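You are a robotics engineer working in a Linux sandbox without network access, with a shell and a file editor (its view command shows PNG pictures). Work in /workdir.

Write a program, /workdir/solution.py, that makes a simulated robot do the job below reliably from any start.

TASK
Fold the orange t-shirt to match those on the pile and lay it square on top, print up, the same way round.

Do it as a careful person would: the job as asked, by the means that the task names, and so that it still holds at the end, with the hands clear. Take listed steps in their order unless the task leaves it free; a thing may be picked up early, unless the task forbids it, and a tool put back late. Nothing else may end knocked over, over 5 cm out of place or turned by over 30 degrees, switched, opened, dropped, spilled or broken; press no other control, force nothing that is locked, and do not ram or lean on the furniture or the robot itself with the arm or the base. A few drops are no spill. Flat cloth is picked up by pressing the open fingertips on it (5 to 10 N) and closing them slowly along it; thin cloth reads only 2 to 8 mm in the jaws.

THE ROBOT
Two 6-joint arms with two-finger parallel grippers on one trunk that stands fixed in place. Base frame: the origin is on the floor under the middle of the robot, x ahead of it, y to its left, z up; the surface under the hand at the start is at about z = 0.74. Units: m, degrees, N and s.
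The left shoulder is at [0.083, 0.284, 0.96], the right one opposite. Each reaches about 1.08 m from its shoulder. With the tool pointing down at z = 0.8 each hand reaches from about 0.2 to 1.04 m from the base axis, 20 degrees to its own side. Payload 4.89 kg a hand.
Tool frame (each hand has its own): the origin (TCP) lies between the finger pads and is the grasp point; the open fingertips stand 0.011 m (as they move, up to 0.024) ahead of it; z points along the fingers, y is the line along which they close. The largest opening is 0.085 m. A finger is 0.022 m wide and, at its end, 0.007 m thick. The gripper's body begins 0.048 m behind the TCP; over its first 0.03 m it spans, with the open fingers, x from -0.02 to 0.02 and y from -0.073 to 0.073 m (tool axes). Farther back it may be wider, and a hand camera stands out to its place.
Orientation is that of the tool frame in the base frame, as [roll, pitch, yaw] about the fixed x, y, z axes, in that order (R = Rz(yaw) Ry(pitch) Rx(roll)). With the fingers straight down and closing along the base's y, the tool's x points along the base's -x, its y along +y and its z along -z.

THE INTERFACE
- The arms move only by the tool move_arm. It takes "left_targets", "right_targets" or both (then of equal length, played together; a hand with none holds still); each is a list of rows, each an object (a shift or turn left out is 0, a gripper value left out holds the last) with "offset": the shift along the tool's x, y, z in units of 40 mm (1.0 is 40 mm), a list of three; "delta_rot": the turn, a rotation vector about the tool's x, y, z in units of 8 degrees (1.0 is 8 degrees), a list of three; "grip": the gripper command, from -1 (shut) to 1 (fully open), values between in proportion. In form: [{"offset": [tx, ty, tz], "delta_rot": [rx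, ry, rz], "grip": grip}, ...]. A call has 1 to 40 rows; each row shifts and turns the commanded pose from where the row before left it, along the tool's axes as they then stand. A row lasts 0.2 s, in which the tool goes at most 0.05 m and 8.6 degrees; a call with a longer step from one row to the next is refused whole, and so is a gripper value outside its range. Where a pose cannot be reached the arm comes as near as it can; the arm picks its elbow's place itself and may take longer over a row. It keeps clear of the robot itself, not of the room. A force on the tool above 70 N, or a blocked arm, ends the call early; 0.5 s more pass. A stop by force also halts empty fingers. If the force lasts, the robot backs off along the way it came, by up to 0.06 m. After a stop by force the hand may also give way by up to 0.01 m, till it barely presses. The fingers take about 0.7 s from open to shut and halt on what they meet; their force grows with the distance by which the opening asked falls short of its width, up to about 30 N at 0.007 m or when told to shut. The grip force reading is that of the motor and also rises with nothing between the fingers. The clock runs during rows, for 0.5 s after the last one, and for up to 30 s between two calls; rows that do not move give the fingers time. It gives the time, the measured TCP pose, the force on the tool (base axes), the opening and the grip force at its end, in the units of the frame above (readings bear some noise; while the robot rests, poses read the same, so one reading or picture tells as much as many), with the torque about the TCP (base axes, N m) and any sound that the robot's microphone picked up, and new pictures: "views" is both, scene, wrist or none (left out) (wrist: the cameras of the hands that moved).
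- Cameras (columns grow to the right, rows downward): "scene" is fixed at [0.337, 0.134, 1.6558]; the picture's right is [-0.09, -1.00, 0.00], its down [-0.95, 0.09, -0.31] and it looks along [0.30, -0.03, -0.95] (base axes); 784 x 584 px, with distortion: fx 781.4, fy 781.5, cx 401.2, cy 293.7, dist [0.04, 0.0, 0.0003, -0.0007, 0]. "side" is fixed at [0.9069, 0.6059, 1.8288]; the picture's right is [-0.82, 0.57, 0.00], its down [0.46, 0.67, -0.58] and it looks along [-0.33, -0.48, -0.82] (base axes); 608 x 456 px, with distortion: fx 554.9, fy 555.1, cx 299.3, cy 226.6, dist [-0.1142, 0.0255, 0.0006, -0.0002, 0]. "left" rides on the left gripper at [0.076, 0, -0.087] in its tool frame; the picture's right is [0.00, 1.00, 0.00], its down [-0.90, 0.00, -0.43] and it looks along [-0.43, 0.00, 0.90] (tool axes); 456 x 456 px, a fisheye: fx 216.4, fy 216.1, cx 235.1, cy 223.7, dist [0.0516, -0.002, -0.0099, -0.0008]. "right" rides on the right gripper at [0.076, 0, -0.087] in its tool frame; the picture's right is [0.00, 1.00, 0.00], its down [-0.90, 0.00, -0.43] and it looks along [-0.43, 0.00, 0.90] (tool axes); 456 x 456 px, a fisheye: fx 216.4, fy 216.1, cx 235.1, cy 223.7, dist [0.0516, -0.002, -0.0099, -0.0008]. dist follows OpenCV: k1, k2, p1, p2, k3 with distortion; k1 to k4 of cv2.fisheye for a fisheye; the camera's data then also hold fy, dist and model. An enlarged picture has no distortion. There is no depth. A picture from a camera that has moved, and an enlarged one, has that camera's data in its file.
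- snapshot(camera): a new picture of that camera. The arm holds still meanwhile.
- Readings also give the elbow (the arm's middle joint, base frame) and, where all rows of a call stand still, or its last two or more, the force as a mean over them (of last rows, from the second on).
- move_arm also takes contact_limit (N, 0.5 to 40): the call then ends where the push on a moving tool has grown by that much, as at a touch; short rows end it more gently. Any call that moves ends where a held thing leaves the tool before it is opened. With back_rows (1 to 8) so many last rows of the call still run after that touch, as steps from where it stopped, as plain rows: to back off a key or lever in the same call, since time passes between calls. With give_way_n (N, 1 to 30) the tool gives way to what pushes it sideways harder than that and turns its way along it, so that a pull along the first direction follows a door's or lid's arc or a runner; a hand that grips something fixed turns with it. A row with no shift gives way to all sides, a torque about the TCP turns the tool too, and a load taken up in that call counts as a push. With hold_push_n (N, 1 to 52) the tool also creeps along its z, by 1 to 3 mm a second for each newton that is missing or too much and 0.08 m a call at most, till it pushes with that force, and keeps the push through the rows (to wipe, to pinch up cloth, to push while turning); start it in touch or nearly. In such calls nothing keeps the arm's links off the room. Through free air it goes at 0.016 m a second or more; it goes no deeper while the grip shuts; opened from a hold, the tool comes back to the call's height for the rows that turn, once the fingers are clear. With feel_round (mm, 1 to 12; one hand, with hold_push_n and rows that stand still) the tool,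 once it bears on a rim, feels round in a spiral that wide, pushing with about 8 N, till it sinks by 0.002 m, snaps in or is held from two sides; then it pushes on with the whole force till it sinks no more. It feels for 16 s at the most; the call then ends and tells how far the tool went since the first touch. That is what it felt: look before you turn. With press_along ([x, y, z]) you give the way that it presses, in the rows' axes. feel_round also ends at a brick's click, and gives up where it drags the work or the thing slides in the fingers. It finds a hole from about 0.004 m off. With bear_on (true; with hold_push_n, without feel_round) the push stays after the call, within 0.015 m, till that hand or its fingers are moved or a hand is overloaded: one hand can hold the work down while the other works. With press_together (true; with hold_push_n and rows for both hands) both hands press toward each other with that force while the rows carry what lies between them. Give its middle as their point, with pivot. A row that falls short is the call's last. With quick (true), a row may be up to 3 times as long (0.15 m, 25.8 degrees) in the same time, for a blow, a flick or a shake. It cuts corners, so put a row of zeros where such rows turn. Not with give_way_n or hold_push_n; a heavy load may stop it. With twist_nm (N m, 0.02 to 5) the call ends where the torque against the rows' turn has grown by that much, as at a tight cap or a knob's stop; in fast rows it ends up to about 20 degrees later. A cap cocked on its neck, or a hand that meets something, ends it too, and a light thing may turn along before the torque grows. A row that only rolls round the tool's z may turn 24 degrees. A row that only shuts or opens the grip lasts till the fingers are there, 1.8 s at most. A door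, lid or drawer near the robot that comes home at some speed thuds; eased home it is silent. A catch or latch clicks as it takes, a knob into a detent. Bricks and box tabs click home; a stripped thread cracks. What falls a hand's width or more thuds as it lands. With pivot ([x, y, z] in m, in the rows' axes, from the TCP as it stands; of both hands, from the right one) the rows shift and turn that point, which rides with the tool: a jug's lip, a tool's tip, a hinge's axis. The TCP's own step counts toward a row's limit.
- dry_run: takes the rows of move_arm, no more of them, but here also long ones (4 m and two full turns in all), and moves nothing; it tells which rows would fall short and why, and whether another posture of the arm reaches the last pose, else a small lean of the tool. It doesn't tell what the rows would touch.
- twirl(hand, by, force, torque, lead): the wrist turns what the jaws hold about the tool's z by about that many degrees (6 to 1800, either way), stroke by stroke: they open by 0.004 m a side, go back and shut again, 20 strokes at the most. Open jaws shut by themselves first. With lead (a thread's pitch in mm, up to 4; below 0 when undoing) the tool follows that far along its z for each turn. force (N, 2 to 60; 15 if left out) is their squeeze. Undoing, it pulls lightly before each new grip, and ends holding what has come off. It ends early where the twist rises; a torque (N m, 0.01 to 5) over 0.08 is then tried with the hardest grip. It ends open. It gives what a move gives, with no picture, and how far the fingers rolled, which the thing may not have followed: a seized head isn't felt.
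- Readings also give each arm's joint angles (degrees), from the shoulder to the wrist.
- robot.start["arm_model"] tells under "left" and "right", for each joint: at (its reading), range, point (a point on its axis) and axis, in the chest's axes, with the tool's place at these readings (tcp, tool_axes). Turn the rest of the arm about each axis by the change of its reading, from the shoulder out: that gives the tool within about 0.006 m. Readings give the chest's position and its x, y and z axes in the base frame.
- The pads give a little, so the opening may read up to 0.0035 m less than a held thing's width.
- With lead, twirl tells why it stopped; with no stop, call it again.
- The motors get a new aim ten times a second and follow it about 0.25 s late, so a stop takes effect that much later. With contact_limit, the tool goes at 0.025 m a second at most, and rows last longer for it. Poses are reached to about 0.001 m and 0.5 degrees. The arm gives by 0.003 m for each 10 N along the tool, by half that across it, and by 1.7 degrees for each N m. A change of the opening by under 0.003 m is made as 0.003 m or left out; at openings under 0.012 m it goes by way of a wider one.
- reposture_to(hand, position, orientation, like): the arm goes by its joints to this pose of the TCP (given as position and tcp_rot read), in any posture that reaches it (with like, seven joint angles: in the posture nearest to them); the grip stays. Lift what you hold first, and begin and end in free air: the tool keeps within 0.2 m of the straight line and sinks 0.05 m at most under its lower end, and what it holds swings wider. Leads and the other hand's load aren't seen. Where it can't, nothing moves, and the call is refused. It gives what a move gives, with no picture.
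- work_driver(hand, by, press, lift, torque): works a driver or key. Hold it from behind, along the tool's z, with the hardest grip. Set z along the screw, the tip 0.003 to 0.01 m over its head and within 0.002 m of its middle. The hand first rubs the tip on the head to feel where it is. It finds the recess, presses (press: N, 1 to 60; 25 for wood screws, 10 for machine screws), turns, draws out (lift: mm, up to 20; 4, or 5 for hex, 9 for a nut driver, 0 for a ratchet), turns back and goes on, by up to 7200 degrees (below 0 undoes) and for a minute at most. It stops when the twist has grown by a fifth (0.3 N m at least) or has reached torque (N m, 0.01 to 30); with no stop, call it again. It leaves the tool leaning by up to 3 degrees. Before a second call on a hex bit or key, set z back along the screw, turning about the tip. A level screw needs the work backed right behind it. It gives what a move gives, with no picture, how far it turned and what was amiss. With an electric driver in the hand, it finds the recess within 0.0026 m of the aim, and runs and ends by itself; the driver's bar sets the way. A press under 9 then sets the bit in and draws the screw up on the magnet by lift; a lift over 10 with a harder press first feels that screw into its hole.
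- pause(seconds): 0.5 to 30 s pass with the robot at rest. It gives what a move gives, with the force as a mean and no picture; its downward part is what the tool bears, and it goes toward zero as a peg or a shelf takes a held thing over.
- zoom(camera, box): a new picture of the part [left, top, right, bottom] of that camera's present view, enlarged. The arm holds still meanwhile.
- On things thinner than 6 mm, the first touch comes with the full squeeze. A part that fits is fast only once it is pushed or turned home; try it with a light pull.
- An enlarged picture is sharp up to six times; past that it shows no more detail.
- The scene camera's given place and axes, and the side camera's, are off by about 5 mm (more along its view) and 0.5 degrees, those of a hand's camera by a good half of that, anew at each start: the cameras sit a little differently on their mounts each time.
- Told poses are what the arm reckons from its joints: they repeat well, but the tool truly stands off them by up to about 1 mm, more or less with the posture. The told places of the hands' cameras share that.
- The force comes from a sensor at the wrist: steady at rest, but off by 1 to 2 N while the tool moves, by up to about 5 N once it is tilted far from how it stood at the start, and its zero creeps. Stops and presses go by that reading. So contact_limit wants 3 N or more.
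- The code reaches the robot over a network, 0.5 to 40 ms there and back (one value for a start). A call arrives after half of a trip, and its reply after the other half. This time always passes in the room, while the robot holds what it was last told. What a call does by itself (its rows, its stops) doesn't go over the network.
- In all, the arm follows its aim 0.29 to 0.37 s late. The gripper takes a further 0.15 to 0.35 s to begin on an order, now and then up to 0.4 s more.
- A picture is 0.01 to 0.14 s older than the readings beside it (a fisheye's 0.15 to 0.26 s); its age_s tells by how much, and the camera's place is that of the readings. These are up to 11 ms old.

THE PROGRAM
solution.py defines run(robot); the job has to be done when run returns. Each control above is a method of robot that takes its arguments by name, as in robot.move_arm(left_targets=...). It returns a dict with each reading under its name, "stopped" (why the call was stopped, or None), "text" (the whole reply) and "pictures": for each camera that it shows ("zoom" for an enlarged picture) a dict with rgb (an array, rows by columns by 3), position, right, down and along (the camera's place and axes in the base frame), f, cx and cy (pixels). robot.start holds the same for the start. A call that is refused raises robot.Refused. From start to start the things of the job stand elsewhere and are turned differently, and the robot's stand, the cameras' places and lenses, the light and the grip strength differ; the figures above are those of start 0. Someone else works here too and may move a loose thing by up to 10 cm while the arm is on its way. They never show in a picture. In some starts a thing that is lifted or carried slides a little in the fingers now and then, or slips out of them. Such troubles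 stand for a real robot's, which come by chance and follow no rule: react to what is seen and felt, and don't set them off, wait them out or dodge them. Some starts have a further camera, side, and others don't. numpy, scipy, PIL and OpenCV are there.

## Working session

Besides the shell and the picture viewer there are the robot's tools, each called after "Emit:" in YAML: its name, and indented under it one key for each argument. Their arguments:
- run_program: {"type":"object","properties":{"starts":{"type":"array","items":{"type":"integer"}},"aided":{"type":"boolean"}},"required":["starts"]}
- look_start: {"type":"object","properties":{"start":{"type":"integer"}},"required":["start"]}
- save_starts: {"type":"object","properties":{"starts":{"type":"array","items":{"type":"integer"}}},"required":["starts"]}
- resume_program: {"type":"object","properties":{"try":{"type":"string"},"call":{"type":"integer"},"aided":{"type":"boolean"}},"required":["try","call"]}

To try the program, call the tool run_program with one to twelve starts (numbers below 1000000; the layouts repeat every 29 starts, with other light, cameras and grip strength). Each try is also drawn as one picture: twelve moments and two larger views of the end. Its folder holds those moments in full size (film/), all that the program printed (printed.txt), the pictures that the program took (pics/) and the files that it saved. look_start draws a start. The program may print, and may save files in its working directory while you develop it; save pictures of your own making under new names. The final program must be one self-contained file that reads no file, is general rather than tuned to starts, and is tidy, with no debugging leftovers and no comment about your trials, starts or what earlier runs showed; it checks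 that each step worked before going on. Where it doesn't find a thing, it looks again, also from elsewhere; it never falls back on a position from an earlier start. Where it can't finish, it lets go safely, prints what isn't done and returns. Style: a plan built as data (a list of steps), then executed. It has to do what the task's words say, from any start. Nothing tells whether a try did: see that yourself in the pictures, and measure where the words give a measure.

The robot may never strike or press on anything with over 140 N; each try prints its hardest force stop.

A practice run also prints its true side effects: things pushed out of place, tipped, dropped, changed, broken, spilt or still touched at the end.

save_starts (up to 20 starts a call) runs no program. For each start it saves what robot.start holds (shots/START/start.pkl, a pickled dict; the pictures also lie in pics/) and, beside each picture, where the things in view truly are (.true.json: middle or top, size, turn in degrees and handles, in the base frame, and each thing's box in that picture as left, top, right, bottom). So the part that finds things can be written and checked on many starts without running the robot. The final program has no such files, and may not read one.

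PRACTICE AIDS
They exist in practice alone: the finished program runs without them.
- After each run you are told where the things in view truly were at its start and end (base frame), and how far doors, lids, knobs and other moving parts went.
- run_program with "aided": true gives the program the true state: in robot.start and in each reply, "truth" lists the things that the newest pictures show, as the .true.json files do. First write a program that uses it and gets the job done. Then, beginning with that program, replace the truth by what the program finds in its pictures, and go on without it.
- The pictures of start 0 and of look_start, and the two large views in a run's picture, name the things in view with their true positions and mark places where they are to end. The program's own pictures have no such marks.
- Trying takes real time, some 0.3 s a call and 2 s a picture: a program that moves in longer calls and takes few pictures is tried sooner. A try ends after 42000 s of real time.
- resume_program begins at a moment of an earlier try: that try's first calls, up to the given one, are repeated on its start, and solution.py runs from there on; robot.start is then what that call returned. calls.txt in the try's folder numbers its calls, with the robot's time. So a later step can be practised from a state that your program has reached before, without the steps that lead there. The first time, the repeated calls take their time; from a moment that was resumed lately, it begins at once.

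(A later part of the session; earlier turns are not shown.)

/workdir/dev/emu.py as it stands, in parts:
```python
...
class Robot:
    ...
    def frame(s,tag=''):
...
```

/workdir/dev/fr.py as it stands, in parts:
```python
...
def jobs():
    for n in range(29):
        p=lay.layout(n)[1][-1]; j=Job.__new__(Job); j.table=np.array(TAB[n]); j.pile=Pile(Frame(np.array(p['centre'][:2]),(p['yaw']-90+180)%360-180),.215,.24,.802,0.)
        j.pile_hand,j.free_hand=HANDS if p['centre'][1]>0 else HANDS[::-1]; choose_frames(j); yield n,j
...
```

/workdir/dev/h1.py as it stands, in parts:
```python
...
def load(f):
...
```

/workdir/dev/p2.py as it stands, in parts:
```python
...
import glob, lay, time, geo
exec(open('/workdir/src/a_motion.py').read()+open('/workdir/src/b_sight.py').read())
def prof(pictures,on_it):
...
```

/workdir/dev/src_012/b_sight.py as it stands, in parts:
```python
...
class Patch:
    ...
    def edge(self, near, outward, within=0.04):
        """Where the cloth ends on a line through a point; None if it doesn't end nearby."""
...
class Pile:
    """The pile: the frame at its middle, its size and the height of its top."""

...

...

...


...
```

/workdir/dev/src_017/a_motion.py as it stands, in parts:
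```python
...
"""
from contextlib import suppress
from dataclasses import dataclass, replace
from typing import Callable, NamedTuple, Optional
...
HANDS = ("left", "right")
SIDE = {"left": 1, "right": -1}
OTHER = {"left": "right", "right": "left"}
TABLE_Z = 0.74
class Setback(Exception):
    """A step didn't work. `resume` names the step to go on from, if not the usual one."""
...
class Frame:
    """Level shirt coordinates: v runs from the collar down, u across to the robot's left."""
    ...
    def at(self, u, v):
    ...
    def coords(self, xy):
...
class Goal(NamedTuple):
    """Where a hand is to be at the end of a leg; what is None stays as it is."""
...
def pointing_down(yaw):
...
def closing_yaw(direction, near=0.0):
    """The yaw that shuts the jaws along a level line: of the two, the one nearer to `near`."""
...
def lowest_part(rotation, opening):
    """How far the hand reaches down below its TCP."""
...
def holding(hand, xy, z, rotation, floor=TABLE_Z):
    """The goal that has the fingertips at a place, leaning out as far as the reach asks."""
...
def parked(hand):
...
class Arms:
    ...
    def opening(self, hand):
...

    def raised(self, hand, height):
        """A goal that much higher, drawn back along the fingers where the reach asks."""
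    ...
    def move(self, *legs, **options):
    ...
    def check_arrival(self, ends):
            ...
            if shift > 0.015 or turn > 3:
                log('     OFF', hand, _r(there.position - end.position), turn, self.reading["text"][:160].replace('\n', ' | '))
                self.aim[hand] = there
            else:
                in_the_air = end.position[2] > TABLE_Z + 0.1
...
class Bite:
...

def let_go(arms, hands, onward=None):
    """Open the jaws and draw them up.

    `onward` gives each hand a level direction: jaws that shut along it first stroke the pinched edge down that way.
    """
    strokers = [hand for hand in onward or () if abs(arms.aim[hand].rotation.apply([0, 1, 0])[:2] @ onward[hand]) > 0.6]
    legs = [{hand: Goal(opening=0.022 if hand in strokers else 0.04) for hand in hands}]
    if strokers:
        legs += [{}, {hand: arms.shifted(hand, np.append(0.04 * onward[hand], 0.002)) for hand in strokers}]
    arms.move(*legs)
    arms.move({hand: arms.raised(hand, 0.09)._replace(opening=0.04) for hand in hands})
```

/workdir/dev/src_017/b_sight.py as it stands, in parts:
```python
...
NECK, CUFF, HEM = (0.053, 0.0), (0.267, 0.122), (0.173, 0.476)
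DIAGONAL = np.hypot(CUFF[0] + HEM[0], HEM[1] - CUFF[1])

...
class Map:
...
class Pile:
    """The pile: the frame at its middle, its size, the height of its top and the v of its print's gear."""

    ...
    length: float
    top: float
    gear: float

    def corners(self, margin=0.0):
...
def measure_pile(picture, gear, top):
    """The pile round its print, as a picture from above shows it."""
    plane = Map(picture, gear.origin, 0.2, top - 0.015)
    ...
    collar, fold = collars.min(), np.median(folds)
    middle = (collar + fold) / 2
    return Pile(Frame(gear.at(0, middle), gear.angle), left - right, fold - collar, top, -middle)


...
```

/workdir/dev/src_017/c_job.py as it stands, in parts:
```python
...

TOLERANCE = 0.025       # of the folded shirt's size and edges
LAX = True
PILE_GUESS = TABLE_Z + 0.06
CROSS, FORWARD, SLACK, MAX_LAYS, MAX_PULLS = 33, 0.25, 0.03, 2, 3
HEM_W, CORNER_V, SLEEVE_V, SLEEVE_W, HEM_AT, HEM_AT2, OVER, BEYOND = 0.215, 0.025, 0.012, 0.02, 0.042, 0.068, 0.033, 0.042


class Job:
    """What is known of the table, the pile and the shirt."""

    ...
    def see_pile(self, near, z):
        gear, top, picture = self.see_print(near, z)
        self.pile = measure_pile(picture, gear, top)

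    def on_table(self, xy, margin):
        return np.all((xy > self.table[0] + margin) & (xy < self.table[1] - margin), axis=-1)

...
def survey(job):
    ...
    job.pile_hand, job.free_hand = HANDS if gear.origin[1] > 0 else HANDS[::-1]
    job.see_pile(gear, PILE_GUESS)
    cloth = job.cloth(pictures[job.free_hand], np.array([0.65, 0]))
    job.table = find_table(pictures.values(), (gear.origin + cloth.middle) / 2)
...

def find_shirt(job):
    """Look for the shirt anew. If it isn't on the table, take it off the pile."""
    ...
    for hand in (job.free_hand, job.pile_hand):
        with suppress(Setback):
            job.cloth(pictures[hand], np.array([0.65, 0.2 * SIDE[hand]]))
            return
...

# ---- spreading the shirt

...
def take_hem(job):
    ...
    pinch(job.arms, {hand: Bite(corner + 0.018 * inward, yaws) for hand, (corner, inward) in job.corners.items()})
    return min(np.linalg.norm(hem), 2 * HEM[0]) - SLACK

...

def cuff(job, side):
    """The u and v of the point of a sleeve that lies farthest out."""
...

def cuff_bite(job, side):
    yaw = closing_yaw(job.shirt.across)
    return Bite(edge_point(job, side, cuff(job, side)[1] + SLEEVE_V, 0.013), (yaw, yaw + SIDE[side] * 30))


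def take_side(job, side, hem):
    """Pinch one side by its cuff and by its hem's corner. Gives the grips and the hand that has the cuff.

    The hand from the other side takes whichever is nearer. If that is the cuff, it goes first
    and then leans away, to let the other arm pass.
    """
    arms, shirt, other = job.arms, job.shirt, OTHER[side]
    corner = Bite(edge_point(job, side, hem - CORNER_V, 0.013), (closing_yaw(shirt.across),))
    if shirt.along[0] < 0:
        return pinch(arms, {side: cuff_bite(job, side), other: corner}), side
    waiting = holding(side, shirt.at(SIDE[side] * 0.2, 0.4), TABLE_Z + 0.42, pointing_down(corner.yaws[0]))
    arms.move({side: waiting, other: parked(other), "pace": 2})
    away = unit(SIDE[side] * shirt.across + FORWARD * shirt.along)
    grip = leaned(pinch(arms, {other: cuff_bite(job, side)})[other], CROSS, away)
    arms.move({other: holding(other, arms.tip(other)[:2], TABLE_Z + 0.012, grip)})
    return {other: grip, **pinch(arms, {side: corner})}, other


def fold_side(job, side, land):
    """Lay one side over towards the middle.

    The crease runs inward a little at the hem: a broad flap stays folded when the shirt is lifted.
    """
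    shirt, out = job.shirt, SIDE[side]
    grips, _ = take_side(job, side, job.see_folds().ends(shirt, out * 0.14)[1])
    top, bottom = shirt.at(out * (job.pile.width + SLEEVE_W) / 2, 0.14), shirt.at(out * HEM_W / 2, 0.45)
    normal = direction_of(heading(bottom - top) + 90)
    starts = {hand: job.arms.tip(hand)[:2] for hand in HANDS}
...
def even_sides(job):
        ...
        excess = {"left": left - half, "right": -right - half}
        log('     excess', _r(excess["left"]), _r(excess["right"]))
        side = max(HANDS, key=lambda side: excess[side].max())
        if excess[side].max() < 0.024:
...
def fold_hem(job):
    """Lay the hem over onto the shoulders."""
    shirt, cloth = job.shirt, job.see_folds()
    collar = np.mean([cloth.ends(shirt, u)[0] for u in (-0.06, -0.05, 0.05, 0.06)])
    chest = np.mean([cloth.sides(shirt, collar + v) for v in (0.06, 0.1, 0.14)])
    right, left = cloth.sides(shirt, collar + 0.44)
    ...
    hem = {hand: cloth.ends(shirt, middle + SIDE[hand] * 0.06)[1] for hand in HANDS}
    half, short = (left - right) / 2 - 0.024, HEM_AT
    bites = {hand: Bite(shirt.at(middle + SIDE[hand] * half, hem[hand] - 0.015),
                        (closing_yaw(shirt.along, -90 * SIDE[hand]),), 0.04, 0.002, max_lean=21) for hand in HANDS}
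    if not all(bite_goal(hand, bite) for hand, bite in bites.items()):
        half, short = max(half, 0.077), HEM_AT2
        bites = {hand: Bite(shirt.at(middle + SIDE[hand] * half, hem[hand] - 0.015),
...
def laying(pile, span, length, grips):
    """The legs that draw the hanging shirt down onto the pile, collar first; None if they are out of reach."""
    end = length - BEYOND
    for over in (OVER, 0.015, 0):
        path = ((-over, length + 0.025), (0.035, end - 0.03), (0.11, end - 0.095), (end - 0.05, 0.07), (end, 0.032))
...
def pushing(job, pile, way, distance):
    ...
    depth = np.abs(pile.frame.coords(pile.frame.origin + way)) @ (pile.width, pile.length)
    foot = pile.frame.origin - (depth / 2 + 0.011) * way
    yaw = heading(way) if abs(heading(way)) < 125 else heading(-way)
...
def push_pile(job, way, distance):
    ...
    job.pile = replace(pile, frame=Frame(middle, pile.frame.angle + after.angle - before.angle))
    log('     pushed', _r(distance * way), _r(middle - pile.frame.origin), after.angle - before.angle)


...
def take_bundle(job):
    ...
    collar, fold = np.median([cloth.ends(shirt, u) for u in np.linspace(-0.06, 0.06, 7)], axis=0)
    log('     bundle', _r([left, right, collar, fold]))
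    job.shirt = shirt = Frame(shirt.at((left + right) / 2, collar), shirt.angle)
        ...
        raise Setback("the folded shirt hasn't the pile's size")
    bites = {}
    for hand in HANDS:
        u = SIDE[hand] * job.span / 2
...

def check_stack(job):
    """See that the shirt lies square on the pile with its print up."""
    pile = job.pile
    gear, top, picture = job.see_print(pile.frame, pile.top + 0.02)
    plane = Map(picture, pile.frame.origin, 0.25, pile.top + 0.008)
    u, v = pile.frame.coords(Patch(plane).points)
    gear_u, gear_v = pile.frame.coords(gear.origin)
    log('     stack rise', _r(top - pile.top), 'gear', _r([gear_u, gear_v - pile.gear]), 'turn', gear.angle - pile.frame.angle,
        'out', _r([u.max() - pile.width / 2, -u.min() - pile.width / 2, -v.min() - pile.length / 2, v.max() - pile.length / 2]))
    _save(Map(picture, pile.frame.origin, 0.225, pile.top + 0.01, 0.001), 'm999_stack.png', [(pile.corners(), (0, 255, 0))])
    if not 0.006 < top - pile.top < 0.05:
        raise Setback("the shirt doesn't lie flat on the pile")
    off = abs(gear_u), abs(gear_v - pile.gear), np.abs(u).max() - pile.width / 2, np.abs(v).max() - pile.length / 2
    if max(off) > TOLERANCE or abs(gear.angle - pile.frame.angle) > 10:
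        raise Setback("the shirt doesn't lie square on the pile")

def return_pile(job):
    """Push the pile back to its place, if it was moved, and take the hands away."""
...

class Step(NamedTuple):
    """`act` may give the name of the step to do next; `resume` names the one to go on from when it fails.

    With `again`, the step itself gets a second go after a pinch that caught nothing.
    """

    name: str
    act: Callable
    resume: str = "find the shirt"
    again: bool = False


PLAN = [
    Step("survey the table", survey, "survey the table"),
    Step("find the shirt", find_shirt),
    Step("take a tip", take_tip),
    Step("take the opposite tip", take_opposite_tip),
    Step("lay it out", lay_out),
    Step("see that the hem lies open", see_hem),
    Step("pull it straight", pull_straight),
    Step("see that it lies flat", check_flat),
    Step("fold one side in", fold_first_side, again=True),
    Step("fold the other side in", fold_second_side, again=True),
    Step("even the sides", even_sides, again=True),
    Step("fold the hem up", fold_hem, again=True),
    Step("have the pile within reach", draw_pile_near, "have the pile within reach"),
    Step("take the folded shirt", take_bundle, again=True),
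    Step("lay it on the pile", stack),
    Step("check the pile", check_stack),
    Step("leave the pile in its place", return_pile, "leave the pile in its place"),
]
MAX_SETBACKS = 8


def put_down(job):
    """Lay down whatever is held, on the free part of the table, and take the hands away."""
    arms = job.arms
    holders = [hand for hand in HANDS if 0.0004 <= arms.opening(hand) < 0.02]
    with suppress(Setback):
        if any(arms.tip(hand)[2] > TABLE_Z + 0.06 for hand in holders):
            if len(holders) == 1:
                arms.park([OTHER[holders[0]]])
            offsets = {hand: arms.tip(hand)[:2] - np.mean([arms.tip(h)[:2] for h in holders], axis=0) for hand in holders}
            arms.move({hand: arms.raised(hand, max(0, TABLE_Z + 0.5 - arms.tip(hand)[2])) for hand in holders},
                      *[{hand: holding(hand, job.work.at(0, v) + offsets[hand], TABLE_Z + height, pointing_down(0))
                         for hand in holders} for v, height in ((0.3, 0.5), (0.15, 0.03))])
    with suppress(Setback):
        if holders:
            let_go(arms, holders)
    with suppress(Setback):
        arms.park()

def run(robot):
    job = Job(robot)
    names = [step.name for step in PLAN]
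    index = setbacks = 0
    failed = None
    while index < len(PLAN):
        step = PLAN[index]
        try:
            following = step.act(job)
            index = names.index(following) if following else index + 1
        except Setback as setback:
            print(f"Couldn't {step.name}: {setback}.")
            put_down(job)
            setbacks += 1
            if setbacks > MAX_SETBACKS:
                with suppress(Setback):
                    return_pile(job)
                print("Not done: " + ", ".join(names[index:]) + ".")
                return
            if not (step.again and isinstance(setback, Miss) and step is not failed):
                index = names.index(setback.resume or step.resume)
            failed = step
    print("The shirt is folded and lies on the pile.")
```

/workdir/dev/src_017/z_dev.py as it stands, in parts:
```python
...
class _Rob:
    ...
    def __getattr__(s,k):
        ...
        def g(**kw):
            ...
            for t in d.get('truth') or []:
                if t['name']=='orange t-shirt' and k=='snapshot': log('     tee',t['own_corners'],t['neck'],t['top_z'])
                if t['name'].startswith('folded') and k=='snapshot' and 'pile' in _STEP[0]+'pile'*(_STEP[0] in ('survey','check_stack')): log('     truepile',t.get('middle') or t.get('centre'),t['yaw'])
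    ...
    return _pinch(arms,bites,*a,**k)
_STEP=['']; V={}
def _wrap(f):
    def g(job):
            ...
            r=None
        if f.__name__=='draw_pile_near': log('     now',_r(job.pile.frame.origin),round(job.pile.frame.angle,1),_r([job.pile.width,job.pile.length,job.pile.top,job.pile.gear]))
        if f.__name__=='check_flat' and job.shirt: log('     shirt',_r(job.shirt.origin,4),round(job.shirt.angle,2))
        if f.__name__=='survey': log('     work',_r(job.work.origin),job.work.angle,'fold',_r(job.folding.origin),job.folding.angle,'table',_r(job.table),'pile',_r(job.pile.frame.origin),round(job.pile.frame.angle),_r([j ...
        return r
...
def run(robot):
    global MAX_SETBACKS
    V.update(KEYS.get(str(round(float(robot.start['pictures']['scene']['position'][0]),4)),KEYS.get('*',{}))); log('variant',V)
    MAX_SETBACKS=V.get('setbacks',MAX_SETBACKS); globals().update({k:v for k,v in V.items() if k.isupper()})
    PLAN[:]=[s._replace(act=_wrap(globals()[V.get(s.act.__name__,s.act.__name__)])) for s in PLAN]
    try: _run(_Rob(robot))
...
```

View /workdir/view/a.jpg

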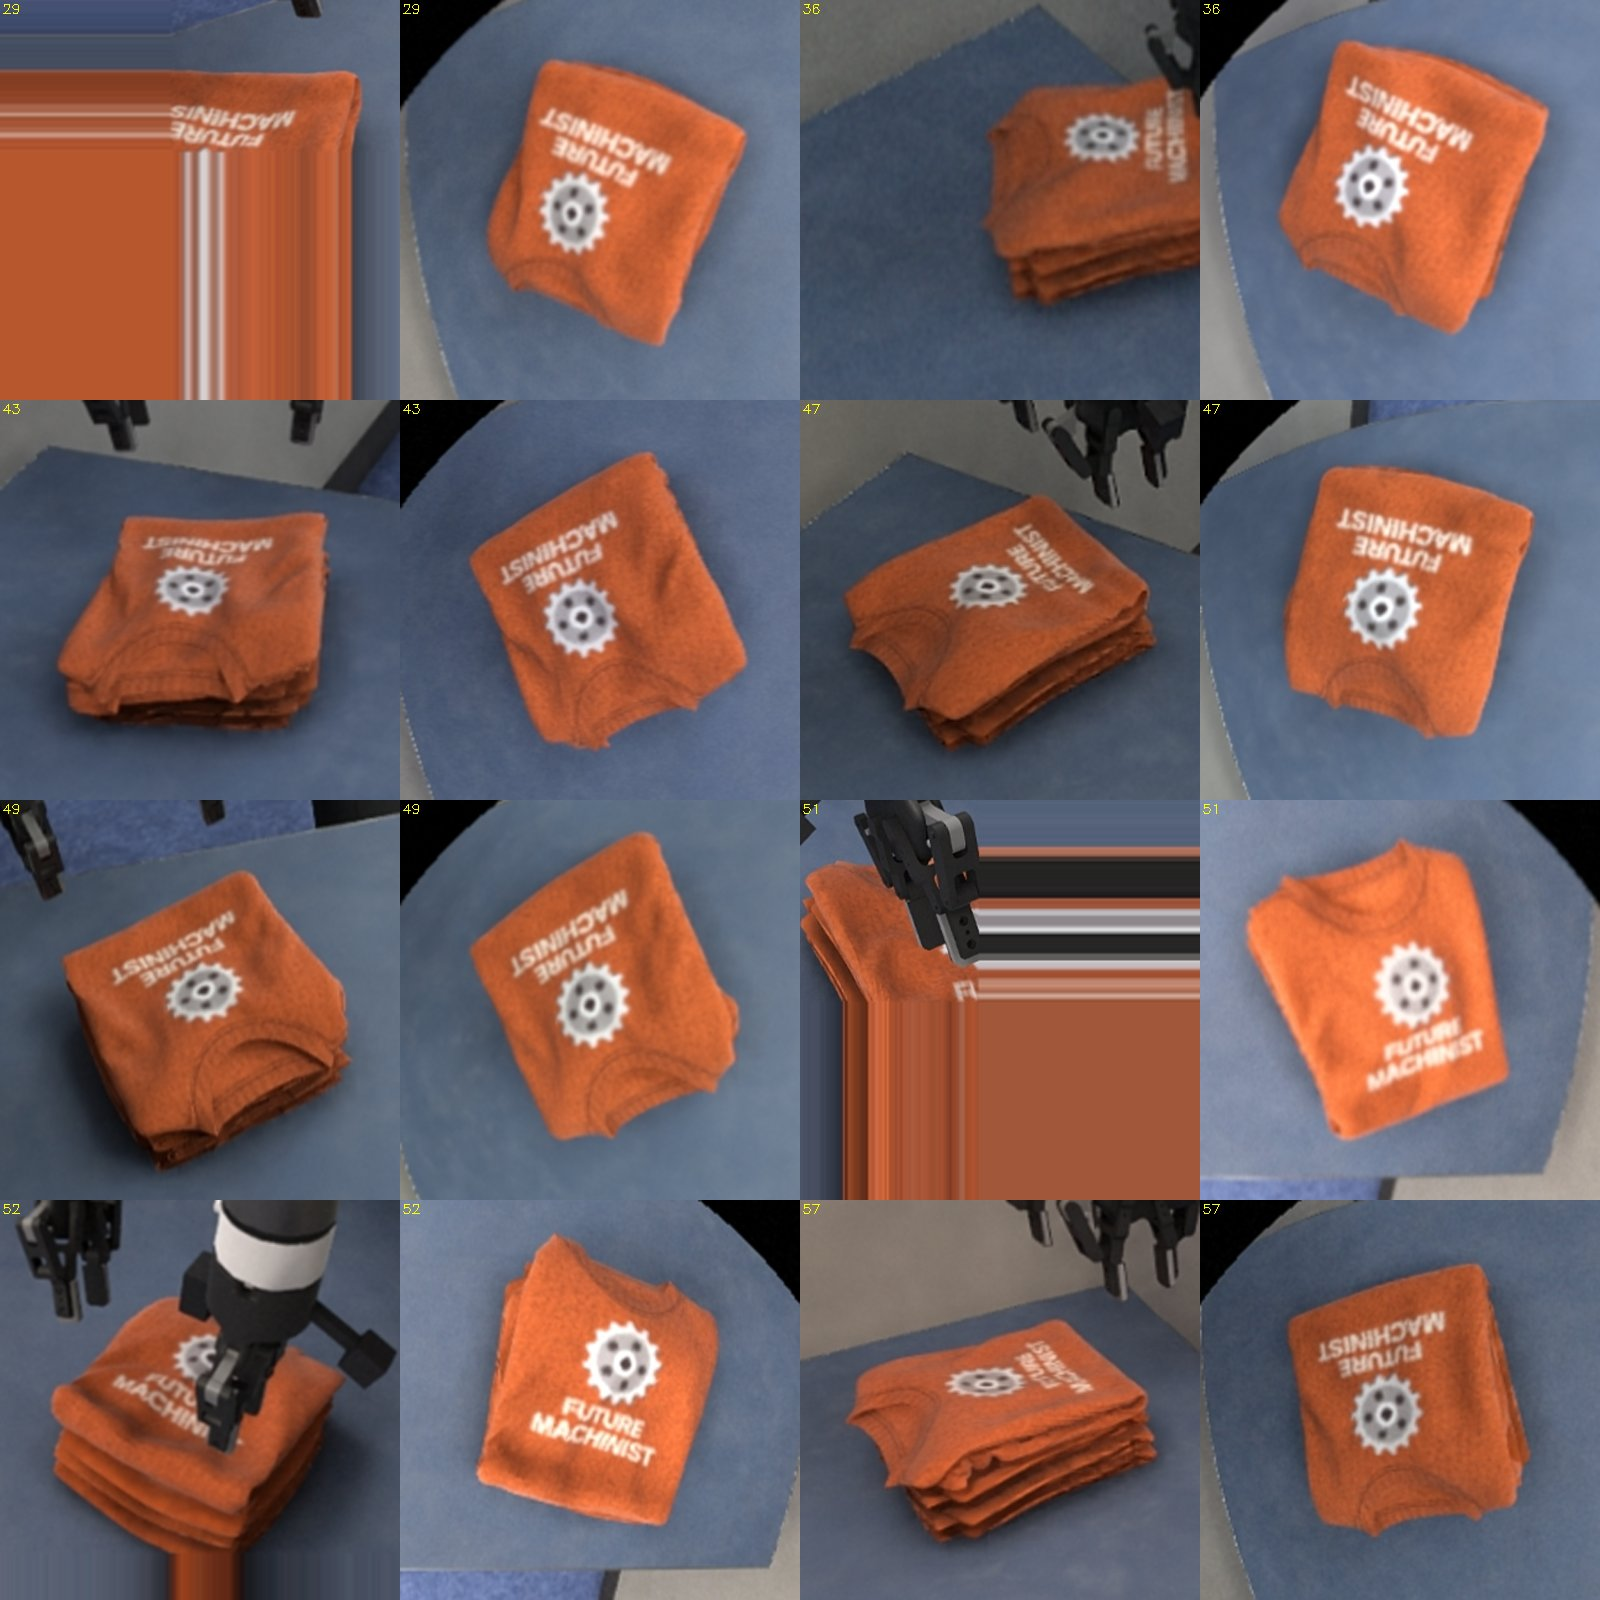

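```bash
cd /workdir; python3 - <<'E'
def sub(s,a,b,n=1):
    assert s.count(a)>=1,a
    assert n==0 or s.count(a)==n,(a,s.count(a))
    return s.replace(a,b)
def between(s,a,b,new):
    i=s.index(a); j=s.index(b,i); return s[:i]+new+s[j:]
# ---- motion
s=open('src/a_motion.py').read()
s=sub(s,"""                log('     OFF', hand, _r(there.position - end.position), turn, self.reading["text"][:160].replace('\\n', ' | '))
""","")
s=sub(s,"from contextlib import suppress\n","from collections import Counter\nfrom contextlib import suppress\n")
s=sub(s,'''    def raised(self, hand, height):''','''    def slid(self, hand, shift):
        """A goal with the fingertips shifted on the level, leaning out further if the reach asks."""
        position, rotation, _ = self.aim[hand]
        tip, floor = self.tip(hand), position[2] - lowest_part(rotation, 0.03) - 0.003
        return holding(hand, tip[:2] + shift, tip[2] + 0.002, rotation, floor) or Goal()

    def raised(self, hand, height):''')
s=between(s,'def let_go','    arms.move(*legs)\n    arms.move({hand: arms.raised(hand, 0.09)','''def let_go(arms, hands, onward=None):
    """Open the jaws and draw them up.

    `onward` gives each hand a level direction: jaws that shut along it first stroke the pinched edge down that way.
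    """
    jaws = {hand: arms.aim[hand].rotation.apply([0, 1, 0])[:2] for hand in hands}
    strokers = [hand for hand in onward or () if abs(jaws[hand] @ onward[hand]) > 0.6]
    legs = [{hand: Goal(opening=0.022 if hand in strokers else 0.04) for hand in hands}]
    if strokers:
        legs += [{}, {hand: arms.slid(hand, 0.04 * onward[hand]) for hand in strokers}]
''')
open('src/a_motion.py','w').write(s)
# ---- sight
s=open('src/b_sight.py').read()
s=sub(s,"DIAGONAL = np.hypot","GEAR_V = 0.115          # of the gear in its print\nDIAGONAL = np.hypot")
s=sub(s,'''"""The pile: the frame at its middle, its size, the height of its top and the v of its print's gear."""''','''"""The pile: the frame at its middle, its size and the height of its top."""''')
s=sub(s,"    top: float\n    gear: float\n","    top: float\n")
s=sub(s,'''    """The pile round its print, as a picture from above shows it."""''','''    """The pile as a picture from above shows it. Its middle line is taken between the print's and the outline's."""''')
s=sub(s,'''    middle = (collar + fold) / 2
    return Pile(Frame(gear.at(0, middle), gear.angle), left - right, fold - collar, top, -middle)
''','''    middle = gear.at((left + right) / 4, (collar + fold) / 2)
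    return Pile(Frame(middle, gear.angle), left - right, fold - collar, top)


def bulge(edge):
    """How far an edge, given as evenly spaced distances, stands out beyond its own straight course."""
    places = np.arange(len(edge))
    first, second = np.triu_indices(len(edge), 1)
    level = edge - places * np.median((edge[second] - edge[first]) / (second - first))
    return level.max() - np.median(level)


def measure_stack(picture, pile, gear):
    """How far the shirt on the pile is off its middle, how far over its edges, and how far anything sticks out."""
    plane = Map(picture, pile.frame.origin, 0.3, pile.top + 0.017)
    cloth = Patch(plane)
    u, v = pile.frame.coords(cloth.points)
    gear_u, gear_v = pile.frame.coords(gear.origin)
    right, left = np.transpose([cloth.sides(pile.frame, v) for v in np.linspace(-0.09, 0.09, 19)])
    fold = np.array([cloth.ends(pile.frame, u)[1] for u in np.linspace(-0.08, 0.08, 17)])
    return (max(abs(gear_u), abs(gear_v + pile.length / 2 - GEAR_V)),
            max(np.abs(u).max() - pile.width / 2, np.abs(v).max() - pile.length / 2),
            max(bulge(left), bulge(-right), bulge(fold)))
''')
open('src/b_sight.py','w').write(s)
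# ---- job
s=open('src/c_job.py').read()
s=between(s,'TOLERANCE = 0.025','class Job:','''TOLERANCE = 0.025       # of the folded shirt's size and edges
MAX_BULGE = 0.015       # of what sticks out of it
MAX_SKEW = 9
PILE_GUESS = TABLE_Z + 0.06
SETTLING = 0.012        # the folded shirt grows by this much each way as it is turned over
MAX_LAYS, MAX_PULLS = 2, 3


''')
s=sub(s,'''        gear, top, picture = self.see_print(near, z)
        self.pile = measure_pile(picture, gear, top)
''','''        gear, top, picture = self.see_print(near, z)
        if self.pile and top > self.pile.top + 0.012:
            raise Setback("the shirt lies on the pile", "take it off the pile")
        self.pile = measure_pile(picture, gear, top)
''')
s=between(s,'def find_shirt','# ---- spreading the shirt','''def take_off_pile(job):
    """Feel for the top of the pile, pinch the shirt that lies there and put it on the table."""
    arms, hand, pile = job.arms, job.pile_hand, job.pile
    choose_frames(job)
    bite = Bite(pile.frame.at(0, 0.06), (closing_yaw(pile.frame.along), 0), 0.04, floor=pile.top + 0.06)
    arms.move({hand: bite_goal(hand, replace(bite, floor=pile.top + 0.17)), OTHER[hand]: parked(OTHER[hand])},
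              {hand: bite_goal(hand, bite)})
    if not arms.move({hand: bite_goal(hand, replace(bite, floor=pile.top - 0.01))}, contact_limit=4):
        raise Setback("the pile isn't where it was")
    position, rotation, _ = arms.aim[hand]
    pinch(arms, {hand: replace(bite, floor=position[2] - lowest_part(rotation, bite.opening))})
    arms.move({hand: arms.raised(hand, 0.42)})
    arms.check_grip([hand])
    put_down(job)


def find_shirt(job):
    """Look for the pile and the shirt anew."""
    with suppress(Setback):
        job.see_pile(job.pile.frame, job.pile.top)
    choose_frames(job)
    pictures = overview(job)
    for hand in (job.free_hand, job.pile_hand):
        with suppress(Setback):
            if job.cloth(pictures[hand], np.array([0.65, 0.2 * SIDE[hand]])).area > 0.02:
                return
    raise Setback("it isn't to be seen on the table", "take it off the pile")


''')
s=sub(s,"return min(np.linalg.norm(hem), 2 * HEM[0]) - SLACK","return min(np.linalg.norm(hem), 2 * HEM[0]) - 0.03")
s=between(s,'def cuff(job','def take_side','''def cuff_bite(job, side):
    """A pinch just below the point of a sleeve that lies farthest out."""
    shirt, cloth = job.shirt, job.seen
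    u, v = shirt.coords(cloth.points)
    point, _ = cloth.tip(np.where(np.abs(v - CUFF[1]) < 0.045, SIDE[side] * u, -1))
    yaw = closing_yaw(shirt.across)
    return Bite(edge_point(job, side, shirt.coords(point)[1] + 0.012, 0.013), (yaw, yaw + SIDE[side] * 30))


''')
s=sub(s,"Gives the grips and the hand that has the cuff.","Gives the grips.")
s=sub(s,"hem - CORNER_V","hem - 0.025")
s=sub(s,"other: corner}), side","other: corner})")
s=sub(s,"FORWARD * shirt.along","0.25 * shirt.along")
s=sub(s,"[other], CROSS, away)","[other], 33, away)")
s=sub(s,"**pinch(arms, {side: corner})}, other","**pinch(arms, {side: corner})}")
s=between(s,'def fold_side','    normal = direction_of','''def fold_side(job, side, land):
    """Lay one side over towards the middle, along the line where the pile's shirts have their side."""
    shirt, out = job.shirt, SIDE[side]
    grips = take_side(job, side, job.see_folds().ends(shirt, out * 0.14)[1])
    half = job.pile.width / 2
    top, bottom = shirt.at(out * (half + 0.004), 0.14), shirt.at(out * half, 0.45)
''')
s=sub(s,"""        log('     excess', _r(excess["left"]), _r(excess["right"]))\n""","")
s=sub(s,'''    """Lay the hem over onto the shoulders."""''','''    """Lay the hem over onto the shoulders.

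    The jaws shut along the shirt if they can, else across it; that takes up more cloth, so they stop shorter.
    """''')
s=sub(s,"0.024, HEM_AT\n","0.024, 0.036\n"); s=sub(s,"0.077), HEM_AT2","0.077), 0.076")
s=sub(s,"end = length - BEYOND","end = length - 0.032"); s=sub(s,"(OVER, 0.015, 0)","(0.033, 0.015, 0)")
s=sub(s,"(depth / 2 + 0.011)","(depth / 2 + 0.007)")
s=sub(s,"""    log('     pushed', _r(distance * way), _r(middle - pile.frame.origin), after.angle - before.angle)\n""","")
s=between(s,"    log('     bundle'","    bites = {}\n",'''    width, length = left - right + SETTLING, fold - collar + SETTLING
    if max(abs(width - job.pile.width), abs(length - job.pile.length)) > TOLERANCE:
        raise Setback("the folded shirt hasn't the pile's size")
    job.shirt = shirt = Frame(shirt.at((left + right) / 2, collar), shirt.angle)
    job.span, job.length = min(width - 0.058, job.pile.width - 0.04), min(length, job.pile.length + 0.005)
''')
s=between(s,'def check_stack','def return_pile','''def check_stack(job):
    """See that the shirt lies flat and square on the pile, with its print up and nothing sticking out."""
    pile = job.pile
    gear, top, picture = job.see_print(pile.frame, pile.top + 0.02)
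    if top < pile.top + 0.01:
        raise Setback("the shirt doesn't lie on the pile", "find the shirt")
    off_middle, over_edge, sticking_out = measure_stack(picture, pile, gear)
    if top > pile.top + 0.05 or sticking_out > MAX_BULGE:
        raise Setback("the shirt isn't folded neatly")
    if max(off_middle, over_edge) > TOLERANCE or abs(gear.angle - pile.frame.angle) > MAX_SKEW:
        raise Setback("the shirt doesn't lie square on the pile")


''')
s=between(s,'class Step','def put_down','''class Step(NamedTuple):
    """`act` may give the name of the step to do next; `resume` names the one to go on from when it fails.

    With `again`, the step itself gets a second go after a pinch that caught nothing.
    The job is given up when a step has failed `tries` times.
    """

    name: str
    act: Callable
    resume: str = "find the shirt"
    again: bool = False
    tries: int = 5


PLAN = [
    Step("survey the table", survey, "survey the table"),
    Step("take it off the pile", take_off_pile),
    Step("find the shirt", find_shirt),
    Step("take a tip", take_tip),
    Step("take the opposite tip", take_opposite_tip),
    Step("lay it out", lay_out),
    Step("see that the hem lies open", see_hem, tries=8),
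    Step("pull it straight", pull_straight),
    Step("see that it lies flat", check_flat),
    Step("fold one side in", fold_first_side, again=True),
    Step("fold the other side in", fold_second_side, again=True),
    Step("even the sides", even_sides, again=True),
    Step("fold the hem up", fold_hem, again=True),
    Step("have the pile within reach", draw_pile_near, "have the pile within reach"),
    Step("take the folded shirt", take_bundle, again=True),
    Step("lay it on the pile", stack),
    Step("check the pile", check_stack, "take it off the pile", tries=3),
    Step("leave the pile in its place", return_pile, "leave the pile in its place"),
]


''')
s=between(s,'def put_down','    with suppress(Setback):\n        if holders:','''def put_down(job):
    """Lay down whatever is held, on the free part of the table, and take the hands away."""
    arms = job.arms
    holders = [hand for hand in HANDS if 0.0004 <= arms.opening(hand) < 0.02]
    tips = {hand: arms.tip(hand) for hand in holders}
    with suppress(Setback):
        if any(tip[2] > TABLE_Z + 0.06 for tip in tips.values()):
            if len(holders) == 1:
                arms.park([OTHER[holders[0]]])
            middle = np.mean(list(tips.values()), axis=0)
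            legs = [{hand: arms.raised(hand, max(0, TABLE_Z + 0.5 - tip[2])) for hand, tip in tips.items()}]
            for v, height in ((0.3, 0.5), (0.15, 0.03)):
                legs.append({hand: holding(hand, job.work.at(0, v) + (tip - middle)[:2], TABLE_Z + height,
                                           pointing_down(0)) for hand, tip in tips.items()})
            arms.move(*legs)
''')
s=s[:s.index('def run(robot)')]+'''def run(robot):
    job = Job(robot)
    names = [step.name for step in PLAN]
    failures = Counter()
    index = 0
    while index < len(PLAN):
        step = PLAN[index]
        try:
            following = step.act(job)
            index = names.index(following) if following else index + 1
        except Setback as setback:
            print(f"Couldn't {step.name}: {setback}.")
            put_down(job)
            failures[step.name] += 1
            if failures[step.name] >= step.tries:
                with suppress(Setback):
                    return_pile(job)
                put_down(job)
                print("Not done: " + ", ".join(names[index:]) + ".")
                return
            if not (step.again and isinstance(setback, Miss) and failures[step.name] % 2):
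                index = names.index(setback.resume or step.resume)
    print("The shirt is folded and lies on the pile.")
'''
open('src/c_job.py','w').write(s)
# ---- dev
s=open('src/z_dev.py').read()
s=sub(s,"log('     tee',t['own_corners'],t['neck'],t['top_z'])","log('     rect',t['corners']); log('     tee',t['own_corners'],t['neck'],t['top_z'])")
s=sub(s,",job.pile.top,job.pile.gear]",",job.pile.top]")
s=sub(s,"    global MAX_SETBACKS\n","")
s=sub(s,"MAX_SETBACKS=V.get('setbacks',MAX_SETBACKS); ","")
s=sub(s,"s._replace(act=_wrap(","s._replace(tries=min(s.tries,V.get('setbacks',9)+1),act=_wrap(")
s=sub(s,"_STEP=['']; V={}\n","""_ms=measure_stack
def measure_stack(picture,pile,gear):
    r=_ms(picture,pile,gear); u,v=pile.frame.coords(Patch(Map(picture,pile.frame.origin,.3,pile.top+.017)).points); gu,gv=pile.frame.coords(gear.origin)
    log('     stack',_r(r),'gear',_r([gu,gv+pile.length/2-GEAR_V]),'turn',gear.angle-pile.frame.angle,'out',_r([u.max()-pile.width/2,-u.min()-pile.width/2,-v.min()-pile.length/2,v.max()-pile.length/2]))
    _save(Map(picture,pile.frame.origin,.225,pile.top+.017,.001),f'm{_N[0]:03d}_stack.png',[(pile.corners(),(0,255,0))])
    if V.get('reject'): V['reject']-=1; return 1,1,1
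    return r
_pp=push_pile
def push_pile(job,way,d):
    p=job.pile; _pp(job,way,d); log('     pushed',_r(d*way),_r(job.pile.frame.origin-p.frame.origin),job.pile.frame.angle-p.frame.angle)
_tb=take_bundle
def take_bundle(job):
    sh=job.shirt
    try: return _tb(job)
    finally: c=job.seen; log('     bundle',_r([*np.median([c.sides(sh,v) for v in np.linspace(.06,.19,5)],axis=0)[::-1],*np.median([c.ends(sh,u) for u in np.linspace(-.06,.06,7)],axis=0)]))
_STEP=['']; V={}
""")
open('src/z_dev.py','w').write(s)
E
grep -n "log(\|_r(\|_save\|LAX" src/[abc]_*.py; awk 'length>120{print FILENAME":"FNR": "length}' src/[abc]_*.py; sed -i 's/,.215,.24,.802,0.)/,.215,.24,.802)/' dev/fr.py; cat src/emuflat.py src/mess.py; cat dev/go.py; python3 -m pyflakes --version
```

```text
src/b_sight.py:277:            image = np.moveaxis(np.where(bare[..., None], np.log(plane.rgb + 10), np.nan), axis, 0)[:, band]


def place(job):
    survey(job); c=job.robot.r.c; w=job.work if V['first']=='lay it out' else job.folding; up=V.get('up')
    fr=w
    s=np.sign(fr.along[0])*(1 if up else -1)
    xy=fr.at(s*c.uv[:,0],c.uv[:,1]); z=0.003+c.face*0.00125*(1 if up else -1)
    c.x[:,:2]=xy-[0.6,0]; c.x[:,2]=z; c.v[:]=0; job.robot.r.calm=0; job.shirt=fr
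    job.seen=job.see(w.at(0,.22))
    if V['first']=='lay it out': pinch(job.arms,{h:Bite(w.at(SIDE[h]*.253,.125) if V.get('diag')!=h else w.at(SIDE[h]*.16,.46),(closing_yaw(w.across),)) for h in HANDS})
    return V['first']
_pushing=pushing
def _see_print(self,near,z,f=Job.see_print):
    r=self.robot.r; d=near.origin-np.array(r.pl[-1]['centre'][:2])
    if _STEP[0]=='draw_pile_near' and np.linalg.norm(d)>.025: r.put_pile(d)
    return f(self,near,z)
Job.see_print=_see_print


def mess(job):
    """dev: crumple the flat shirt and spread it again"""
    r=np.random.default_rng(int(job.robot.t*100)); h=job.free_hand; a=job.arms
    pinch_alone(a,h,Bite(job.shirt.at(r.uniform(-.12,.12),r.uniform(.1,.35)),(0,90)))
    c=job.work.at(0,.2)
    a.move({h:holding(h,c,TABLE_Z+.36,pointing_down(0))},{h:holding(h,c+r.uniform(-.05,.05,2),TABLE_Z+.05,pointing_down(r.uniform(-80,80)))})
    let_go(a,[h]); job.pulls=9
    return "take a tip"
"""go.py 'variant' start[:paramset] ... : whole program in the emulator"""
import sys,os; sys.path.insert(0,'/workdir/dev'); os.environ['OMP_NUM_THREADS']='1'
import numpy as np, cv2, emu, build, shutil, io, contextlib
P=[dict(B=1e-5,mu=0.3,mut=0.35),dict(B=6e-6,mu=0.45,mut=0.5,drag=2.5),dict(B=2e-5,mu=0.5,mut=0.6),dict(B=3.5e-6,mu=0.45,mut=0.5,drag=2.5,damp=1.0)]
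def job(a):
    n,k,*x=a.split(':'); n,k=int(n),int(k); d=f'/tmp/e/{n}_{k}'+''.join(x).replace('=','').replace(',','_'); shutil.rmtree(d,True); os.makedirs(d); os.chdir(d)
    V={**eval(sys.argv[1]),**eval(f'dict({"".join(x)})')}; r=emu.Robot(n,aided=True,params=P[k],heap=20); g={}; o=io.StringIO()
    with contextlib.redirect_stdout(o):
        exec(build.source({'*':V},V.get('extra',())),g); g['run'](r)
    X=r.c.pts()[:,:2]-r.pl[-1]['centre'][:2]; L=X@emu.Rz(r.pl[-1]['yaw'])[:2,:2]; r.frame('end'); r.sheet(d+'/film.jpg',6)
    return f'{a} awake {r.awake:.0f} t {r.t:.0f} box {np.r_[L.min(0),L.max(0)].round(3)}\n'+o.getvalue()
if __name__=='__main__':
    import multiprocessing as mp
    with mp.Pool(2) as p:
        for x in p.imap(job,sys.argv[2:]): print(x,flush=True)
python3.13: No module named pyflakes
```

```bash
cd /workdir; python3 - <<'E'
s=open('src/c_job.py').read()
a="    job.span, job.length = min(width - 0.058, job.pile.width - 0.04), min(length, job.pile.length + 0.005)\n"
assert a in s
s=s.replace(a,"    job.span = np.clip(width - 0.058, 0.14, job.pile.width - 0.04)\n    job.length = min(length, job.pile.length + 0.005)\n")
a="    job.see_pile(gear, PILE_GUESS)\n"; assert a in s
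s=s.replace(a,"    job.pile = None\n"+a)
open('src/c_job.py','w').write(s)
E
cat > dev/restack.py <<'E'
import glob,re,sys,numpy as np
sys.path.insert(0,'/workdir/dev')
from fin import *
for d in sorted(glob.glob(f'/workdir/runs/{sys.argv[1]}_start*')):
    L=open(d+'/log.txt').read(); n=int(d.split('start')[1])
    if 'stack rise' not in L: continue
    F=sorted(glob.glob(d+'/pics/*_left.png')+glob.glob(d+'/pics/*_right.png')); F=[f for f in F if 0<int(f.split('/')[-1][:3])]
    a=re.search(r'\]\] pile (\[.*?\]) (\S+)',L); P=[load(f) for f in F[2:4]][::-1]
    pile=measure_pile(P[0],*place_print(P,Frame(np.array(eval(a[1])),float(a[2])),.8))
    P=[load(f) for f in F[-2:]][::-1]
    try: gear,top=place_print(P,pile.frame,pile.top+.02)
    except Setback as e: print(n,e); continue
    print(n,np.round(measure_stack(P[0],pile,gear),3),round(top-pile.top,3),round(gear.angle-pile.frame.angle,1),'pushed'*('pushed' in L))
E
for r in 017 016 015; do python3 dev/restack.py $r; echo; done
```

```text
29 [0.013 0.012 0.005] 0.037 -2.0 
31 [0.024 0.029 0.003] 0.032 -3.5 pushed
36 [0.012 0.011 0.003] 0.032 -5.5 pushed
43 [0.012 0.017 0.009] 0.03 -1.0 
47 [0.009 0.012 0.006] 0.03 3.0 
49 [0.004 0.011 0.003] 0.03 -1.0 
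50 [0.02  0.01  0.002] 0.038 -4.5 
51 [0.009 0.015 0.002] 0.028 1.0 pushed
52 [0.026 0.012 0.005] 0.034 0.5 
53 [0.028 0.015 0.005] 0.037 -3.5 
54 [0.012 0.023 0.002] 0.046 1.0 pushed
57 [0.008 0.015 0.005] 0.033 -2.0 

11 [0.018 0.024 0.009] 0.033 -3.0 
13 [0.003 0.018 0.005] 0.038 0.5 
19 [0.007 0.017 0.002] 0.032 -1.0 
26 [0.032 0.017 0.002] 0.036 0.0 
4 [0.026 0.026 0.003] 0.033 -6.5 
5 [0.021 0.014 0.002] 0.036 0.5 
6 [0.007 0.025 0.001] 0.024 1.0 
9 [0.017 0.015 0.002] 0.03 -1.0 

1 [0.012 0.017 0.002] 0.034 2.0 
10 [0.023 0.019 0.004] 0.026 -1.5 
12 [0.006 0.022 0.01 ] 0.022 -2.0 
17 [0.007 0.011 0.007] 0.039 -1.5 
7 [0.044 0.016 0.003] 0.032 3.0 pushed
```

```bash
cd /workdir; sed -i 's/np.linspace(-0.09, 0.09, 19)/np.linspace(-0.11, 0.11, 23)/' src/b_sight.py; sed -i 's/top > pile.top + 0.05 or/top > pile.top + 0.055 or/' src/c_job.py
cat > src/pat.py <<'E'


def pat(job):
    if job.home is not None or V.get('patted'): return return_pile(job)
    V['patted']=1; a,h,p=job.arms,job.pile_hand,job.pile
    for v in (-.03,0.,.03):
        b=Bite(p.frame.at(0,v),(closing_yaw(p.frame.across),0),.06,floor=p.top+.06)
        a.move({h:bite_goal(h,b)})
        a.move({h:bite_goal(h,replace(b,floor=p.top+.005))},contact_limit=5)
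        a.move({h:bite_goal(h,b)})
    return "check the pile"
E
rm -rf /tmp/e/*; python3 dev/go.py "dict(setbacks=1,lenient=('evenly','size'),extra=('emuflat','pat'),survey='place',first='see that it lies flat',reject=1,tmax=130)" 7:1 6:1; grep -A12 Traceback /tmp/e/*/log.txt; grep -E "^==|SETB|stack \[|bundle|pushed" /tmp/e/6_1/log.txt | tail -22 | cut -c1-150; cd dev; python3 dry.py "[dict()]" | grep -c "FAIL\|R \|J "
```

```text
7:1 awake 0 t 2 box [-0.539 -0.349 -0.228 -0.056]
CRASH

6:1 awake 0 t 2 box [-0.519 -0.344 -0.161 -0.091]
CRASH

/tmp/e/6_1/log.txt:Traceback (most recent call last):
/tmp/e/6_1/log.txt-  File "<string>", line 1415, in run
/tmp/e/6_1/log.txt-  File "<string>", line 1279, in run
/tmp/e/6_1/log.txt-  File "<string>", line 1400, in g
/tmp/e/6_1/log.txt-  File "<string>", line 1297, in place
/tmp/e/6_1/log.txt-  File "<string>", line 802, in survey
/tmp/e/6_1/log.txt-  File "<string>", line 797, in overview
/tmp/e/6_1/log.txt-  File "<string>", line 683, in picture
/tmp/e/6_1/log.txt-  File "<string>", line 1346, in g
/tmp/e/6_1/log.txt-KeyError: 'corners'
/tmp/e/6_1/log.txt-
--
/tmp/e/7_1/log.txt:Traceback (most recent call last):
/tmp/e/7_1/log.txt-  File "<string>", line 1415, in run
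/tmp/e/7_1/log.txt-  File "<string>", line 1279, in run
/tmp/e/7_1/log.txt-  File "<string>", line 1400, in g
/tmp/e/7_1/log.txt-  File "<string>", line 1297, in place
/tmp/e/7_1/log.txt-  File "<string>", line 802, in survey
/tmp/e/7_1/log.txt-  File "<string>", line 797, in overview
/tmp/e/7_1/log.txt-  File "<string>", line 683, in picture
/tmp/e/7_1/log.txt-  File "<string>", line 1346, in g
/tmp/e/7_1/log.txt-KeyError: 'corners'
/tmp/e/7_1/log.txt-
== place
0
```

```bash
cd /workdir; sed -i "s/t\['corners'\]/t.get('corners')/" src/z_dev.py
rm -rf /tmp/e/*; python3 dev/go.py "dict(setbacks=1,lenient=('evenly','size'),extra=('emuflat','pat'),survey='place',first='see that it lies flat',reject=1,tmax=130)" 7:1 6:1; grep -A12 Traceback /tmp/e/*/log.txt; for n in 6 7; do grep -E "^==|SETB|stack \[|bundle|pushed" /tmp/e/${n}_1/log.txt | tail -14 | cut -c1-150; done; cd dev; python3 dry.py "[dict()]" | head -8
```

```text
7:1 awake 37 t 132 box [-0.134 -0.144  0.138  0.088]
  !! call 33 t=50.5 arms 0.009 apart, parts 6,6
  !! call 34 t=51.9 arms 0.006 apart, parts 6,6
  !! call 35 t=52.8 arms 0.006 apart, parts 6,6
  !! call 36 t=56.3 arms 0.004 apart, parts 6,6
  !! call 37 t=57.5 arms 0.004 apart, parts 6,6
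  !! call 38 t=58.4 arms 0.004 apart, parts 6,6
  !! call 43 t=66.6 right part 7 touches pile
  !! call 44 t=67.8 right part 7 touches pile
Couldn't check the pile: the shirt isn't folded neatly.
  !! call 61 t=101.2 right part 7 touches pile
Couldn't take it off the pile: the pile isn't where it was.
  !! call 62 t=101.6 right part 7 touches pile
Couldn't find the shirt: it isn't to be seen on the table.
  !! call 68 t=115.6 right part 7 touches pile
Couldn't take it off the pile: the pile isn't where it was.
  !! call 69 t=116.1 right part 7 touches pile
  !! call 73 t=124.2 right part 7 touches pile
  !! call 74 t=125.4 right part 6 touches pile
Not done: take it off the pile, find the shirt, take a tip, take the opposite tip, lay it out, see that the hem lies open, pull it straight, see that it lies flat, fold one side in, fold the other side in, even the sides, fold the hem up, have the pile within reach, take the folded shirt, lay it on the pile, check the pile, leave the pile in its place.

6:1 awake 27 t 96 box [-0.156 -0.183  0.146  0.024]
Couldn't check the pile: the shirt isn't folded neatly.
  !! call 44 t=76.1 left part 7 touches pile
Couldn't take it off the pile: the pile isn't where it was.
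  !! call 45 t=76.5 left part 7 touches pile
Couldn't find the shirt: it isn't to be seen on the table.
  !! call 51 t=91.3 left part 7 touches pile
Couldn't take it off the pile: the pile isn't where it was.
  !! call 52 t=91.8 left part 7 touches pile
Not done: take it off the pile, find the shirt, take a tip, take the opposite tip, lay it out, see that the hem lies open, pull it straight, see that it lies flat, fold one side in, fold the other side in, even the sides, fold the hem up, have the pile within reach, take the folded shirt, lay it on the pile, check the pile, leave the pile in its place.

== fold_hem
== draw_pile_near
== take_bundle
     bundle [0.09, -0.111, 0.008, 0.23]
== stack
== check_stack
     stack [0.124, 0.045, 0.03] gear [-0.008, 0.124] turn 4.0 out [0.027, 0.045, -0.011, 0.04]
SETBACK check_stack the shirt isn't folded neatly None
== take_off_pile
SETBACK take_off_pile the pile isn't where it was None
== find_shirt
SETBACK find_shirt it isn't to be seen on the table take it off the pile
== take_off_pile
SETBACK take_off_pile the pile isn't where it was None
     pushed [-0.115, 0.06] [-0.113, 0.061] 0.0
== take_bundle
     bundle [0.132, -0.088, 0.008, 0.238]
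== stack
== check_stack
     stack [0.056, 0.028, 0.014] gear [-0.013, 0.056] turn -29.0 out [0.02, 0.028, -0.01, 0.018]
SETBACK check_stack the shirt isn't folded neatly None
== take_off_pile
SETBACK take_off_pile the pile isn't where it was None
== find_shirt
SETBACK find_shirt it isn't to be seen on the table take it off the pile
== take_off_pile
SETBACK take_off_pile the pile isn't where it was None
     pushed [0.114, -0.059] [-0.006, 0.038] 48.0
 0  117(58)    59(15)  |    4(66) 
 1   65(45)    88(51)  |   54(55) 
 2   85(64)    95(45)  |    4(66) 
 3  106(54)    69(15)  |    4(66) 
 4  125(41)   107(15)  |   54(55) 
 5  135(41)    43(15)  |   54(55) 
 6   19(45)    50(50)  |   54(55) 
 7   30(54)    28(45)  |    4(66) 
```

```bash
cd /workdir; cp -r src dev/src_018; python3 dev/build.py "{'*':dict(setbacks=3,tmax=330,lenient=('evenly','square on','neatly','size'),views=('stack',),side=('stack',),return_pile='pat'),2:dict(reject=1,lenient=('evenly','size'),views=('take_off_pile',),side=('take_off_pile',),tmax=320),6:dict(reject=1,lenient=('evenly','size'),views=('take_off_pile',),side=('take_off_pile',),tmax=300)}" pat; python3 -c "import ast;ast.parse(open('solution.py').read())"
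```

```text
(no output)
```

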